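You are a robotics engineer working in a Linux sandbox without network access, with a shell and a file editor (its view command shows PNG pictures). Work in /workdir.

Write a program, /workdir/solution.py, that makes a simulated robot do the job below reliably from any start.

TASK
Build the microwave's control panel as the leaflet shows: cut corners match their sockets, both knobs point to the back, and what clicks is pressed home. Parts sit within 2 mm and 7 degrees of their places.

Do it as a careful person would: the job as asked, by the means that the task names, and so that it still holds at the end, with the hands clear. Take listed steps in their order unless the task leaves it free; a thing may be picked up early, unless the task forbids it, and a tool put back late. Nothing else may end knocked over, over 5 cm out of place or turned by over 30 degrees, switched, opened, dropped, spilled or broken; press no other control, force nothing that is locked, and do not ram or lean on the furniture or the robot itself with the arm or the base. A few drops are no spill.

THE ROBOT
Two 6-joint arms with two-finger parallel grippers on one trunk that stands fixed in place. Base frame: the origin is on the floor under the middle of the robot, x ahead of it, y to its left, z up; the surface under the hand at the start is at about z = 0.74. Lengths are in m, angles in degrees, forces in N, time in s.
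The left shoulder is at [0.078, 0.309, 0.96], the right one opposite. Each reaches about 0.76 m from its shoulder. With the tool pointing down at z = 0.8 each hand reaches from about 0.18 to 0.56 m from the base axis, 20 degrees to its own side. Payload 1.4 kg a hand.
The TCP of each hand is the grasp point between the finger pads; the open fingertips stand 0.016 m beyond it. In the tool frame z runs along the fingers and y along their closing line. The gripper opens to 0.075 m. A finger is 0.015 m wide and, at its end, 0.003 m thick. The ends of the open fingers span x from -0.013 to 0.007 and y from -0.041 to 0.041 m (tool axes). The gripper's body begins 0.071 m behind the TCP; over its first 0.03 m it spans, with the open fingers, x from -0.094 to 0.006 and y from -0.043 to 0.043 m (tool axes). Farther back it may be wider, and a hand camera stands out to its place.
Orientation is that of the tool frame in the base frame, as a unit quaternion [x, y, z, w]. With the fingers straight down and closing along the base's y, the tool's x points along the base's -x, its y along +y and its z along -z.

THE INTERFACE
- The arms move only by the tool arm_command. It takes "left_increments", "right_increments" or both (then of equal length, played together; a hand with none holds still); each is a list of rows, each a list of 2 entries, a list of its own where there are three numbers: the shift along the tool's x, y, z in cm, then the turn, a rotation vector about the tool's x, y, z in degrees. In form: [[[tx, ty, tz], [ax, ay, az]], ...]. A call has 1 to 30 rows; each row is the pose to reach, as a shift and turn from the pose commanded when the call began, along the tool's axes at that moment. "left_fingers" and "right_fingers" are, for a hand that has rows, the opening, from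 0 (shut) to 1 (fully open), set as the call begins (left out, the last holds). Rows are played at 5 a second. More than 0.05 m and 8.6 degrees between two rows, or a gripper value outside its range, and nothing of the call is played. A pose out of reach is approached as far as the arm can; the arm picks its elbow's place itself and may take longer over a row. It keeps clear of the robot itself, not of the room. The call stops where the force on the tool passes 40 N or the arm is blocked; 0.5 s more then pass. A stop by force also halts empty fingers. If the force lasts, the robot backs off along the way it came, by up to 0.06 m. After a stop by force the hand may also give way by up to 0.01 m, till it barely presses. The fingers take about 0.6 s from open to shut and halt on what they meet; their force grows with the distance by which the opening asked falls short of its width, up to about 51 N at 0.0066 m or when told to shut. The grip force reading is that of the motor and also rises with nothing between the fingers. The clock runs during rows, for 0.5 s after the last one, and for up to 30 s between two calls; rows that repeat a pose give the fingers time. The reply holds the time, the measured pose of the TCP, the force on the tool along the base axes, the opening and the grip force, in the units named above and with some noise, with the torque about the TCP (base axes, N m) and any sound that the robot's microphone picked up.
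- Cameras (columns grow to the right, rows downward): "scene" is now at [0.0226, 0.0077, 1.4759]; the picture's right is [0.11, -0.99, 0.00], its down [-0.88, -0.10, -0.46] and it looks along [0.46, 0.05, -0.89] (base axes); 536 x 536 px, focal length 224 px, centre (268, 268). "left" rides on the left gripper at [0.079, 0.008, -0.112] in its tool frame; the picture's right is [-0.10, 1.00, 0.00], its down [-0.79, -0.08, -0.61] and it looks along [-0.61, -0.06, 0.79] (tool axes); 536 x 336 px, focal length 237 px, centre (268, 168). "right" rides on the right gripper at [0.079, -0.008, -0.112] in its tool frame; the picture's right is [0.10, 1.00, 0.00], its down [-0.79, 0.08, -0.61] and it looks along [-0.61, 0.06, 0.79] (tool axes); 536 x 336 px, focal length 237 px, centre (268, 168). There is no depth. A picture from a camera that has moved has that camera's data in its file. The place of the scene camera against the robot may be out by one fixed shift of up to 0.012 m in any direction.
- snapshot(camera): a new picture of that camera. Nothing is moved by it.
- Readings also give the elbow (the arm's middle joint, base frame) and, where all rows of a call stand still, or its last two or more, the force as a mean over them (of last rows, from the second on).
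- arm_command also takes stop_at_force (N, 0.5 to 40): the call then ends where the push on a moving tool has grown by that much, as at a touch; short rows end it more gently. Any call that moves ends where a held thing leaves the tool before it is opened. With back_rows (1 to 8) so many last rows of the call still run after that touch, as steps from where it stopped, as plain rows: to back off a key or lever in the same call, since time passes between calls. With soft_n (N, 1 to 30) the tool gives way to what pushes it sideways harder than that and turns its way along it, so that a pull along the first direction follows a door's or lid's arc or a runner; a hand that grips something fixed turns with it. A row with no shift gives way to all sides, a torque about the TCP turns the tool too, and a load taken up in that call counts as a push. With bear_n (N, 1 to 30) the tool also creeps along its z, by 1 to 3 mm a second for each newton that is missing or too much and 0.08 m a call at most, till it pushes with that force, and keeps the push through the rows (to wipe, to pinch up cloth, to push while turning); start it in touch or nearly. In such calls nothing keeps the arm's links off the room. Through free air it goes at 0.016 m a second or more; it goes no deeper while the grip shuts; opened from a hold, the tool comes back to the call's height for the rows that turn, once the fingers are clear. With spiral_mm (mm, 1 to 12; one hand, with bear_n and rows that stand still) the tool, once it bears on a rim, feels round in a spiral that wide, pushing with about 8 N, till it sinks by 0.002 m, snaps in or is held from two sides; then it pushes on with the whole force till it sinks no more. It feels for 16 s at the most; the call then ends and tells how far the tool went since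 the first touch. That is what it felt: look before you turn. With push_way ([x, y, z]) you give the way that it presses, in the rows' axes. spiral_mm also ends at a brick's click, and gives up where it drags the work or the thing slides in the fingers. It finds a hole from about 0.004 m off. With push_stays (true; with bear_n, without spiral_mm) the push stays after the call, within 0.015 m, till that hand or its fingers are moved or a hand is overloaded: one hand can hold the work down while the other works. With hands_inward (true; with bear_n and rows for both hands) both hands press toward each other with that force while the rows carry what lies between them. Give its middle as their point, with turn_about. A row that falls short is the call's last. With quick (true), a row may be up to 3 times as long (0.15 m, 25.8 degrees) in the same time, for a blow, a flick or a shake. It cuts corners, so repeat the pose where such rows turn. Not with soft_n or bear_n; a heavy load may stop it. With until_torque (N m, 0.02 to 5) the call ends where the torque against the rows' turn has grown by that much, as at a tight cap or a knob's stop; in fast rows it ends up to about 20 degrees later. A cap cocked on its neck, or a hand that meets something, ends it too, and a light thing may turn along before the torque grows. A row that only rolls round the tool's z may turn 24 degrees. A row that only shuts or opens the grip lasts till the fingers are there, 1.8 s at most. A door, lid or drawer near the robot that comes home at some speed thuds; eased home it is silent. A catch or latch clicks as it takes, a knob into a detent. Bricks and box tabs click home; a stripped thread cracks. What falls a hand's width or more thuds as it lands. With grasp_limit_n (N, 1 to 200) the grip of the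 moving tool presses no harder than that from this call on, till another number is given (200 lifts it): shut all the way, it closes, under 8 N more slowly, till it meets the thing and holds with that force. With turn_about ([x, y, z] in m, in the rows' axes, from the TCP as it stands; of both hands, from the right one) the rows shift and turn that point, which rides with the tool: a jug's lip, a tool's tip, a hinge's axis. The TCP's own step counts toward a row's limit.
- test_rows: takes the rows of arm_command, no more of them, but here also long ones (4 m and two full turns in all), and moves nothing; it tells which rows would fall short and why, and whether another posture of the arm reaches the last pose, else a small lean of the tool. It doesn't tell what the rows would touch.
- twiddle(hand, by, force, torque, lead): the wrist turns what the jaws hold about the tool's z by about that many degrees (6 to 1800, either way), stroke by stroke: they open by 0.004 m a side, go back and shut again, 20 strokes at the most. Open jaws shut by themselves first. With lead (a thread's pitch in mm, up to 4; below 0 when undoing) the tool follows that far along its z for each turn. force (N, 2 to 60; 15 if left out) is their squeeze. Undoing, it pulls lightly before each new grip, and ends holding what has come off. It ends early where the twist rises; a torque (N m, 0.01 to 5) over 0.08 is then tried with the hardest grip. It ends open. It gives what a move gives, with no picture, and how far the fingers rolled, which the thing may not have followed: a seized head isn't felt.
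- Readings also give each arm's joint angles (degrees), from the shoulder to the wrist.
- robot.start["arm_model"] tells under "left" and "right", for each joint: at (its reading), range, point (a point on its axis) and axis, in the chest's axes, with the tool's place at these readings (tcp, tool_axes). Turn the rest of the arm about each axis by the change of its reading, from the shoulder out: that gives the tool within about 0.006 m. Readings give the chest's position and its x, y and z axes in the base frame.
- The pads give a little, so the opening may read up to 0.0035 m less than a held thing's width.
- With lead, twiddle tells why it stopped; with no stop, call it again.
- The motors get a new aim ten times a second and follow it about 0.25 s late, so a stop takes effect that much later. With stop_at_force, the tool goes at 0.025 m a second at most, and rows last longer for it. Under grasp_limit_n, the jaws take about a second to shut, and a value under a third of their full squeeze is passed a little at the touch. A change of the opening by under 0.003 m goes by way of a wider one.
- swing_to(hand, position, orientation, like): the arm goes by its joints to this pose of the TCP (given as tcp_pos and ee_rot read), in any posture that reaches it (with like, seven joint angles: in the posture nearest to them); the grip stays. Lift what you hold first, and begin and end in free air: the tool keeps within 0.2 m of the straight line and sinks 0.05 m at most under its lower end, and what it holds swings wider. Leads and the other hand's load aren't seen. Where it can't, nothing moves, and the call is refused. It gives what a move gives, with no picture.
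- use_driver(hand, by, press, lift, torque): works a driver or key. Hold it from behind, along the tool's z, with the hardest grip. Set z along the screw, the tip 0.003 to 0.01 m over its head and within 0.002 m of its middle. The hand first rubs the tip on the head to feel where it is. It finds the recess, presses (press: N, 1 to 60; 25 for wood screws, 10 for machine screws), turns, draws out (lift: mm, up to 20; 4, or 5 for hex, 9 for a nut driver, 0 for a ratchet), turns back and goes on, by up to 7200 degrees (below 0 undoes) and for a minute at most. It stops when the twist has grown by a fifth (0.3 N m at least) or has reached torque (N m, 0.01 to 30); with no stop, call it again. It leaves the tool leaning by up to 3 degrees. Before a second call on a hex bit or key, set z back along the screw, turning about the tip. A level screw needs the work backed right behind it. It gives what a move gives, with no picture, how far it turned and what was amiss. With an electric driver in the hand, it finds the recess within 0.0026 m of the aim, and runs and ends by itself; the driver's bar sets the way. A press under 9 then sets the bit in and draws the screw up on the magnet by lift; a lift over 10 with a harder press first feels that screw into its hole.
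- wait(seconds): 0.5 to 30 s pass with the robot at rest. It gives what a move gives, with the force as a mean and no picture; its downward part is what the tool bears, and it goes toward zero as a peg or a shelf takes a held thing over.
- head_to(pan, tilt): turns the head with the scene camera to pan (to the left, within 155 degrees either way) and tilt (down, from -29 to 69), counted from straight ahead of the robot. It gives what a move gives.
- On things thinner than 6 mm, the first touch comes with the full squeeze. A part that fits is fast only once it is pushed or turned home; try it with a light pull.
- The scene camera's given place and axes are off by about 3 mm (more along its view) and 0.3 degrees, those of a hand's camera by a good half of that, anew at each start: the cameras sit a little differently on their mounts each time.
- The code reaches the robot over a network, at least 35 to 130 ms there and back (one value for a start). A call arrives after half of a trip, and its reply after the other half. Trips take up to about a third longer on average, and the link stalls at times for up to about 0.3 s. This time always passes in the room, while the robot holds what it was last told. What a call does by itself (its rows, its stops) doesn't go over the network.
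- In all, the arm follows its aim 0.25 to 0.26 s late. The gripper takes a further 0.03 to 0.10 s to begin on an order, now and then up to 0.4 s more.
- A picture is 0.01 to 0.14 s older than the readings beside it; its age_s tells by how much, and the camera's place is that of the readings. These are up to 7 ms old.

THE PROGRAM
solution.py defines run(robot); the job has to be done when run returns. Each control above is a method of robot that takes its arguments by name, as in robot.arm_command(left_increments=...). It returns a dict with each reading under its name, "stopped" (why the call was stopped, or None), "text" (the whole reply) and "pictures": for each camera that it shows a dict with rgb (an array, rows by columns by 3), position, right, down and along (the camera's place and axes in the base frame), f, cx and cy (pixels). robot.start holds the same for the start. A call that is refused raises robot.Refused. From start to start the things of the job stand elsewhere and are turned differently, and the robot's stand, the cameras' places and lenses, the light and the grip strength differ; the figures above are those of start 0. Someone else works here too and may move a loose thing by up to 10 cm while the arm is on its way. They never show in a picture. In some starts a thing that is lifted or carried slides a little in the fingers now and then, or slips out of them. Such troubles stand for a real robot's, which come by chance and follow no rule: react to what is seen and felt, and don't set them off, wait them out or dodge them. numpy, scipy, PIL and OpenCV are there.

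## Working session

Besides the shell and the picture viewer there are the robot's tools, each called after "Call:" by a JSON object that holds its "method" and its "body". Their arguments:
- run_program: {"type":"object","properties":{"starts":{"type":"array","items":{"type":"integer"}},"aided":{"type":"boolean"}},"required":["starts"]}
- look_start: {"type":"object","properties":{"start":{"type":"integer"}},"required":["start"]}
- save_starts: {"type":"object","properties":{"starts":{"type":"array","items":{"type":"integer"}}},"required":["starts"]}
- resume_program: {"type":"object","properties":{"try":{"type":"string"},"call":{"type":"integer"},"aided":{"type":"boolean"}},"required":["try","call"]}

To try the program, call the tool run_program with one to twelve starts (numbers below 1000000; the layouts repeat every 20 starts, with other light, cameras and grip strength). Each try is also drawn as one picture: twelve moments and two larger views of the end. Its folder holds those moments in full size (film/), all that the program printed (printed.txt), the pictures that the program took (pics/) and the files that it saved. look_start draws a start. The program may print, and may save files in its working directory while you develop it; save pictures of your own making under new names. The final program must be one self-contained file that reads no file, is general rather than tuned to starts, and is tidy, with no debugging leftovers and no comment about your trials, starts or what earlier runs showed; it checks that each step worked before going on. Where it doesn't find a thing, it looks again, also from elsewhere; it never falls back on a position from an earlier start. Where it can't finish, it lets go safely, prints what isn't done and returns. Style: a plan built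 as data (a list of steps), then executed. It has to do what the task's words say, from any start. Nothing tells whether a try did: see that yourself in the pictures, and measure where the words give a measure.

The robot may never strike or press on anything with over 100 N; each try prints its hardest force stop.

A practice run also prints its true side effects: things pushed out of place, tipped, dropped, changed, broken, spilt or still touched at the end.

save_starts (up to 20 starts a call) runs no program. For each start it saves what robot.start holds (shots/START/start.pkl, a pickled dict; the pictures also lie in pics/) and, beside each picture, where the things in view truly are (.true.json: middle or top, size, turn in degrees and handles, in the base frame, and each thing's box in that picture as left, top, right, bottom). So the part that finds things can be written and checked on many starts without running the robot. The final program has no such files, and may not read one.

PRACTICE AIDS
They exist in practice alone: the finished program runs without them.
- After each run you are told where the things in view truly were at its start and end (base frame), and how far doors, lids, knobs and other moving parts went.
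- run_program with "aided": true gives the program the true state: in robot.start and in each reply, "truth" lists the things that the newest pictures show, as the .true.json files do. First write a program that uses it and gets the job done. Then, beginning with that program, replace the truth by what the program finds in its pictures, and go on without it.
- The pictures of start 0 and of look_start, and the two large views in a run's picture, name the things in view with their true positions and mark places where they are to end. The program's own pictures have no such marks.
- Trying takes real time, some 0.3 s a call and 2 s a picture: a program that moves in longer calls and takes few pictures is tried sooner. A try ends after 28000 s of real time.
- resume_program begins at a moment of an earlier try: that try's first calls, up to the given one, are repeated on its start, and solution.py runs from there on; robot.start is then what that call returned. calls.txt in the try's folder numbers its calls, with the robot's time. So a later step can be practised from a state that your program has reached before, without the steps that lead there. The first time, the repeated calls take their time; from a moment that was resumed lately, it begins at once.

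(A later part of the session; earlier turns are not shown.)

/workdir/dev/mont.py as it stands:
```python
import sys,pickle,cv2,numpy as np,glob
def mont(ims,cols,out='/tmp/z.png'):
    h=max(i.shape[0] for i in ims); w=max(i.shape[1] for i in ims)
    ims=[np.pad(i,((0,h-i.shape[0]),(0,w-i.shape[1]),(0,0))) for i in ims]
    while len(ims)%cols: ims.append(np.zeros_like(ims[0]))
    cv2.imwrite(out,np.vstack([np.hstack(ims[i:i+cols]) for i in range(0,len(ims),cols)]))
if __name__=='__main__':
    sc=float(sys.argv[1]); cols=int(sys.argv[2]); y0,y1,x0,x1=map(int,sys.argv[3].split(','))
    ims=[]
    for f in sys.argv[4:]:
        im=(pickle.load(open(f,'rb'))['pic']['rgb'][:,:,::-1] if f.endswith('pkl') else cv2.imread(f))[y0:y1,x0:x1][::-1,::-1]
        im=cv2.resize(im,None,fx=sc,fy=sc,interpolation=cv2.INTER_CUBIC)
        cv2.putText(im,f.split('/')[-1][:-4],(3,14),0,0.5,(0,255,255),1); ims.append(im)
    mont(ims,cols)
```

View /tmp/z.png

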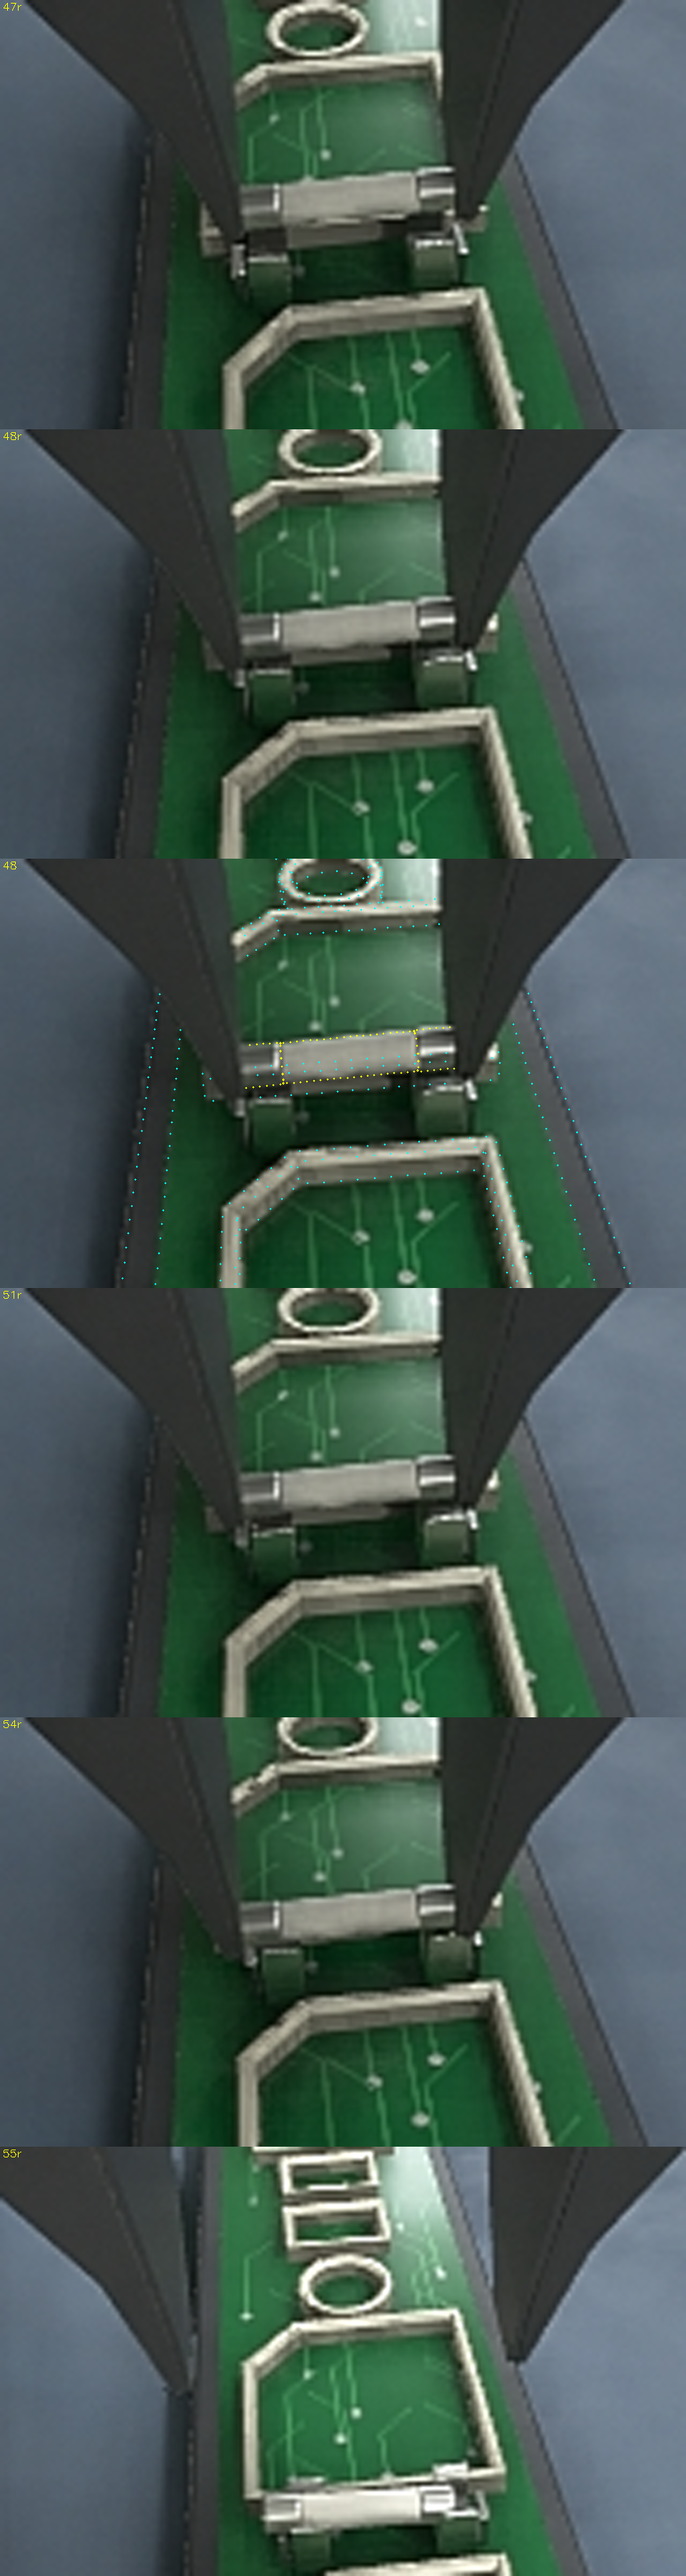

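```bash
cd /workdir; grep -E "^c(60[1-4]|63[1-9]|64[0-8]|72[7-9]|7[34][0-9]|75[01]) " runs/029_start0/log.txt | grep -v "anchor\|AFTER" | sed 's/\.00\b//g; s/\([0-9]\.[0-9]\)[0-9]\b/\1/g' | cut -c1-170; python3 dev/show.py 029_start0 1.45 all 167 176 177 179 201 204
```

```text
c601 v166 PICK fascia [622.2 -60.5] -91.4 right cost 1.0 width 24.2 opening 35.2 pitch 23 heading -1.3
c604 v167   recognise fascia [6.5 8.8 -0.3 0.2 0.0 0.0] 0.6 [0.1 0.6 0.1]
c604 v167   inspect [631.0 -67.4 -0.2] 88.6 0.6 []
c604 v167 TROUBLE the fascia lies another way round
c631 v175 PICK fascia [631.0 -67.4] 88.6 right cost 1.0 width 24.2 opening 35.2 pitch 23 heading -1.3
c634 v176   recognise fascia [0.6 -0.2 -0.4 -0.1 -0.0 -0.0] 0.6 [0.1 0.5 0.1]
c634 v176   inspect [631.2 -66.8 -0.7] 88.6 0.6 []
c634 v176   settle [1.8 0.2 31.1]
c635 v176   settle [-0.4 -1.5 -1.4]
c636 v177   track [0.2 -0.5 -0.6 -0.2 0 0.0] 0.6 z -1.3 tool [-4.8 -1.7 -12.4 0.6 1.2 0.4]
c636 v177   settle [-1.1 -1.7 13.1]
c637 v177   settle [0.4 -1.4 7.9]
c638 v177   settle [2.2 -0.0 8.1]
c639 v177   settle [1.9 0.1 7.3]
c640 v177   settle [1.9 0.2 7.5]
c642 v178   track [0.8 -1.4 0.2 -0.0 -0 0.2] 0.6 z -1.0 tool [-4.5 -0.2 -6.2 0.1 0.3 0.0]
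c642 v178   settle [1.1 -0.2 7.3]
c643 v178   settle [1.6 -1.1 7.5]
c644 v178   settle [6.2 1.1 7.5]
c645 v178   settle [6.3 1.4 7.8]
c646 v178   settle [6.2 -0.9 6.7]
c648 v179   track [-0.1 -1 0.0 -0.0 0.2 -0.8] 0.3 z -1.0 tool [-9.1 1.3 -2.7 -0.8 -0.3 -0.7]
c648 v179 TROUBLE lost sight of the fascia
c727 v199 PICK fascia [637.1 -77.2] 89.6 right cost 1.1 width 24.2 opening 35.2 pitch 23 heading -0.3
c730 v200   recognise fascia [-11.4 -3.7 -0.3 0.0 0.0 1.2] 0.6 [0.1 0.5 0.2]
c730 v200   inspect [640.8 -88.7 -0.7] 90.8 0.6 []
c730 v200   settle [-7.9 11.7 28.1]
c731 v200   settle [-1.8 0.7 -3.4]
c732 v201   track [0.2 -0.9 -0.3 -0.0 0.0 -0.0] 0.6 z -1.0 tool [-2.4 0.4 -10.4 -0.2 1.7 -0.1]
c732 v201   settle [-2.6 0.5 10.8]
c733 v201   settle [1.3 -0.0 7.3]
c734 v201   settle [4.5 0.5 8.6]
c735 v201   settle [4.3 0.0 7.1]
c736 v201   settle [3.6 1.2 10.1]
c738 v202   track [0.4 -1.7 -0.2 -0.1 0.3 -0.8] 0.4 z -1.2 tool [-6.9 0.3 -4.1 -0.8 0.3 -0.3]
c738 v202   settle [4.0 0.6 7.6]
c739 v202   settle [4.1 -0.4 7.5]
c740 v202   settle [4.0 0.3 7.2]
c741 v202   settle [4.1 0.4 7.5]
c742 v202   settle [3.6 0.5 7.4]
c744 v203   track [-0.2 -0.8 0.0 0.0 0.2 -0.7] 0.4 z -1.1 tool [-8.0 -0.2 -2.9 -0.9 0.2 -0.3]
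c744 v203   settle [5.5 0.0 7.7]
c745 v203   settle [5 0.5 7.9]
c746 v203   settle [4.2 0.8 7.1]
c747 v203   settle [4.9 -0.7 7.4]
c748 v203   settle [5.0 0.6 7]
c750 v204   track [0.1 0.7 -0.7 0 0.1 -0.3] 0.4 z -1.8 tool [-8.2 0.0 -2.3 -1.1 -0.1 -0.0]
c751 v204   gripped 0 38.7
c751 v204 TROUBLE the fingers missed the fascia
```

View /tmp/z.png

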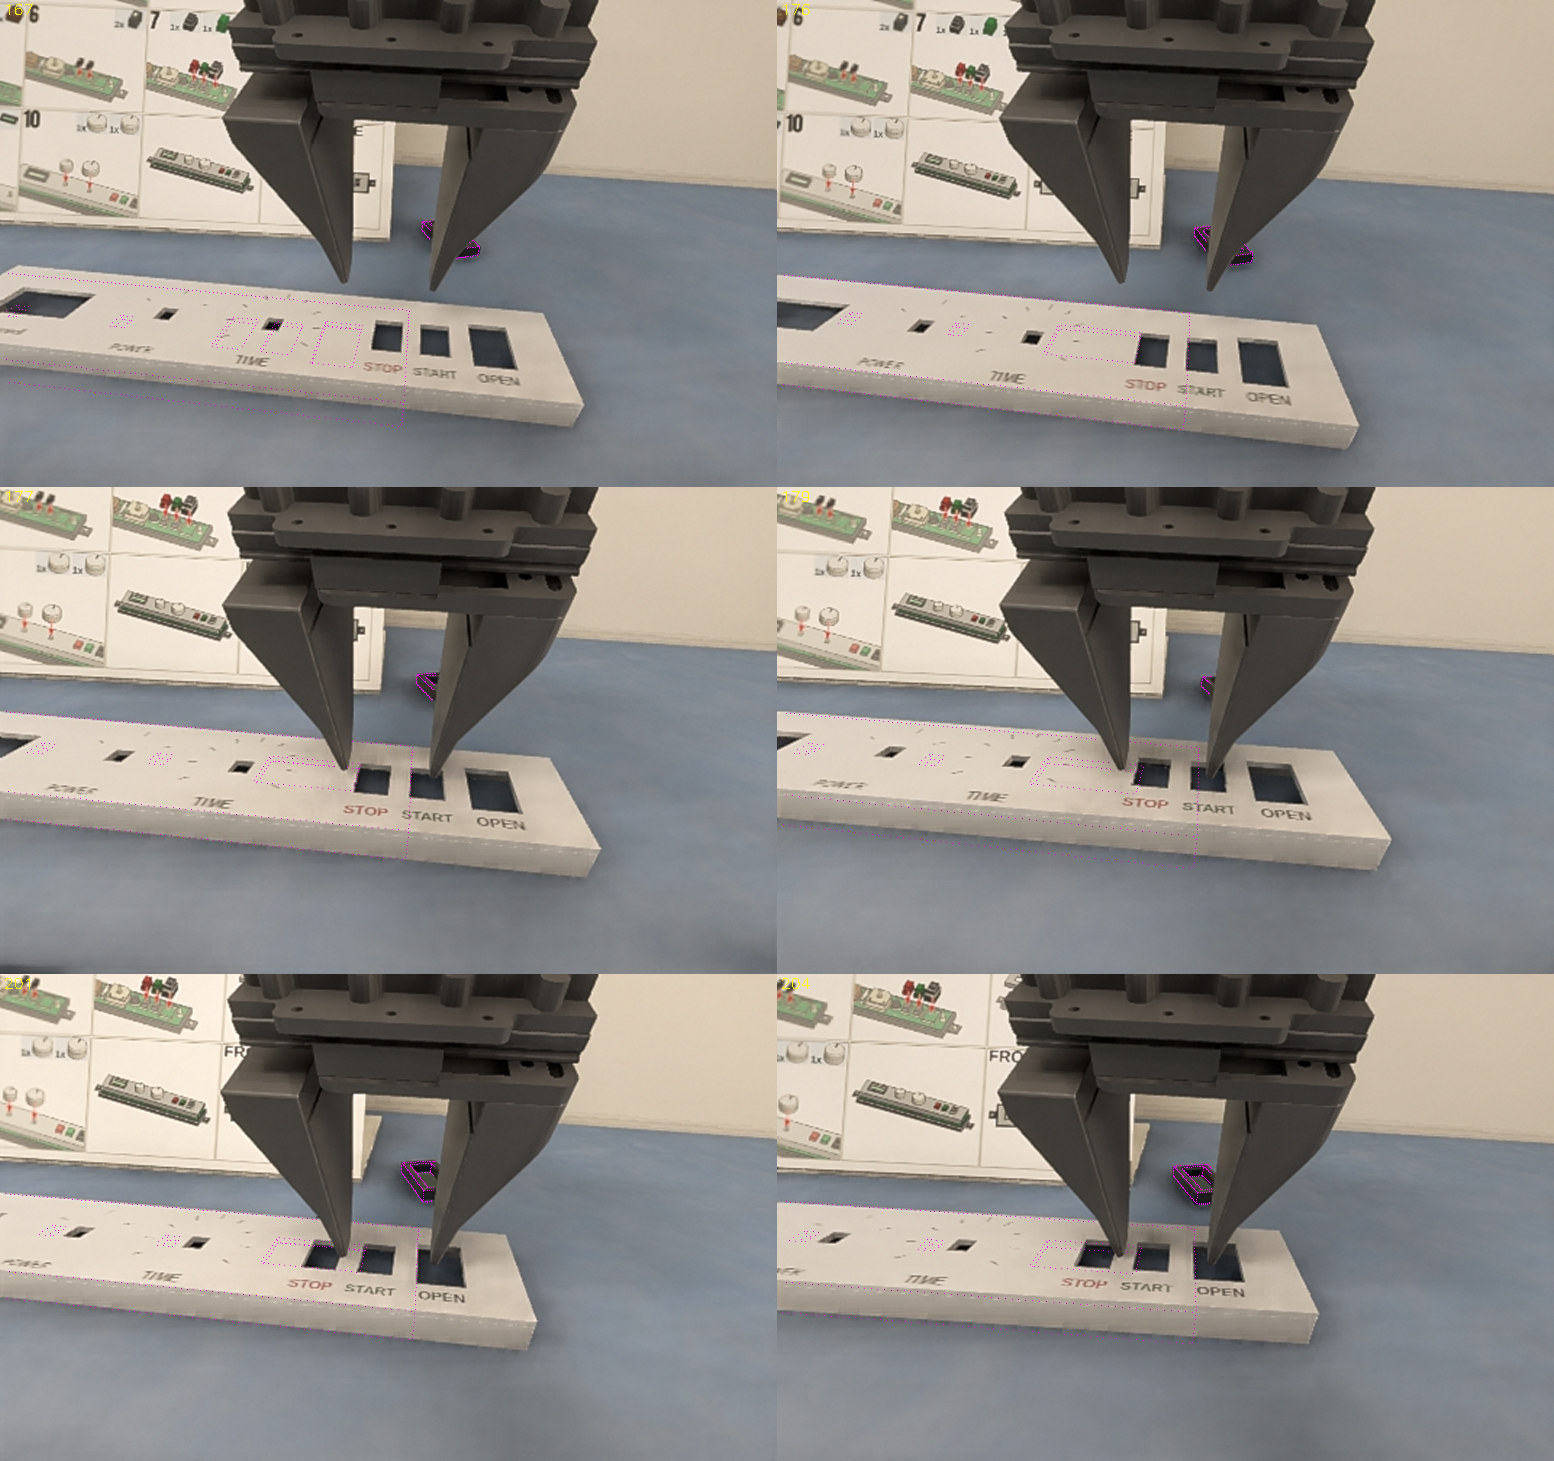

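```bash
cd /workdir; f(){ grep -E "$2" runs/$1/log.txt | grep -v "anchor\|settle\|recogn" | sed 's/\.00\b//g; s/\([0-9]\.[0-9]\)[0-9]\b/\1/g' | cut -c1-190; }; f 029_start5 "^c(46[0-9]|47[0-9]|48[0-9]|49[0-9]) " | head -40; echo; f 029_start5 "^c(52[5-9]|53[0-9]|54[0-9]) "; python3 dev/show.py 029_start5 4 80,190,200,340 128 129 130 131 132 143 144 145 146 147
```

```text
c460 v123 PICK start keycap [429.9 -137.6] 24.7 right cost 0.7 width 19.8 opening 39.8 pitch 37 heading 24.7
c463 v124   inspect [427.4 -137.5 -1.1] 24.4 0.8 [[keycap [420 -146 751] [740 762] 23 0]]
c465 v125   track [0.0 -0.5 -0.4 -0.0 0.2 -0.4] 0.8 z -1.7 tool [-8.1 -0.0 -12.0 -0.2 -0.4 -0.4]
c467 v126   track [0.1 0.9 -0.3 -0.1 0.2 0.1] 0.7 z -2.1 tool [1.3 -0.5 -1.0 0.0 -0.1 0.3]
c468 v126   gripped 18.7 55
c469 v127   in hand [0.2 -0.1 -0.0 -0.1 0.5 0.0] 0.7 opening 18.7
c471 v128   in hand [0.1 -0.1 -0.1 -0.1 0.2 0.0] 0.7 opening 18.7
c472 v128 SEAT 91.1 pitch 37.9 heading 90.8 leeway 17.2 tip 12.3
c475 v129   in hand [-0.0 -0.0 -0.1 -0.1 0.1 0.0] 0.7 opening 18.7
c475 v129   MISS True [0.8 -4.8 24.9 -0.8 0.1 0.1] [[keycap [560 -68 801] [790 813] 89 3]]
c475 v129  way [-1 1]
c477 v130   in hand [0.1 0.1 0.1 -0.0 -0.3 0.0] 0.6 opening 18.7
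c477 v130   MISS True [-3.3 1.9 10.5 -4.4 -7.3 0.1] []
c478 v130    felt [0 0 -2.2] [-3.5 2.4 4.1 -4.0 -7.1 -0.3]
c479 v130    felt [0.7 -0.7 -2.2] [-2.8 1.9 4.5 -3.3 -6.9 -0.4]
c480 v130    felt [1.2 -1.2 -2.2] [0.1 0.4 1.6 -3.8 -7.1 -0.1]
c481 v130    felt [1.8 -1.8 -2.2] [0.3 -0.0 0.6 -4.1 -7.0 -0.1]
c482 v130    felt [0 0 -2] [-0.0 0.9 0.1 0.3 0.0 -0.1]
c483 v131   in hand [7.7 0.0 -6.6 -0.0 -25.1 -0.1] 0.8 opening 18.7
c483 v131 NOTE slid [8 0 -7 -0 -25 -0] 0.8
c483 v131   MISS True [7.6 0.2 -6.4 0.3 -25.1 -0.3] [[keycap [555 -68 777] [765 788] 89 2]]
c485 v131  way [-1 -1]
c485 v131 TROUBLE the right arm does not reach there
c487 v131 PUT [490 -40] 90
c490 v132   in hand [2.7 0.0 0.1 0 -7.0 -0.0] 0.5 opening 18.7
c490 v132 NOTE slid [3 0 0 0 -7 -0] 0.5
c491 v132   down [1.1 0.7 -7.1 -0.0 -0.1 0.0]
c495 v132 PICK start keycap [489.2 -38.8] 90.0 right cost 0.7 width 19.8 opening 39.8 pitch 37 heading 90.0
c498 v133   inspect [490.7 -48 -0.5] 89.5 0.8 [[keycap [485 -58 751] [740 762] 88 0]]

c525 v141 PICK stop keycap [709.3 -171.7] 159.0 right cost 2.9 width 19.8 opening 42.8 pitch 48 heading -11
c528 v142   inspect [709.8 -170.9 1.1] 157.6 0.8 [[keycap [699 -183 751] [740 762] -22 0]]
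c530 v143   track [0.7 -0.1 0.5 -0.1 0.3 -0.2] 0.8 z 1.6 tool [-10.1 -0.1 -8.2 -0.2 0.7 -0.1]
c535 v144   track [0.2 0.1 0.0 0 0.3 0.1] 0.8 z 1.7 tool [-0.0 0.5 0.9 0.0 0.6 0.2]
c536 v144   gripped 20.2 55.4
c537 v145   in hand [0.3 0.4 0.2 -0.0 1.1 0.2] 0.6 opening 20.2
c539 v146   in hand [-8.3 -0.0 3.3 0.0 26.7 0.1] 0.8 opening 20
c539 v146 NOTE slid [-8 -0 3 0 27 0] 0.8
c540 v146 PUT [570 -200] 120
c543 v147   in hand [0.3 -0.1 -0.2 -0.1 -1.1 0.1] 0.7 opening 19.8
c544 v147   down [0.2 -2.3 1.9 -0.4 0.3 -0.0]
c548 v147 PICK stop keycap [571.9 -198.6] 119.9 right cost 0.8 width 19.8 opening 39.8 pitch 43 heading -60.0
```

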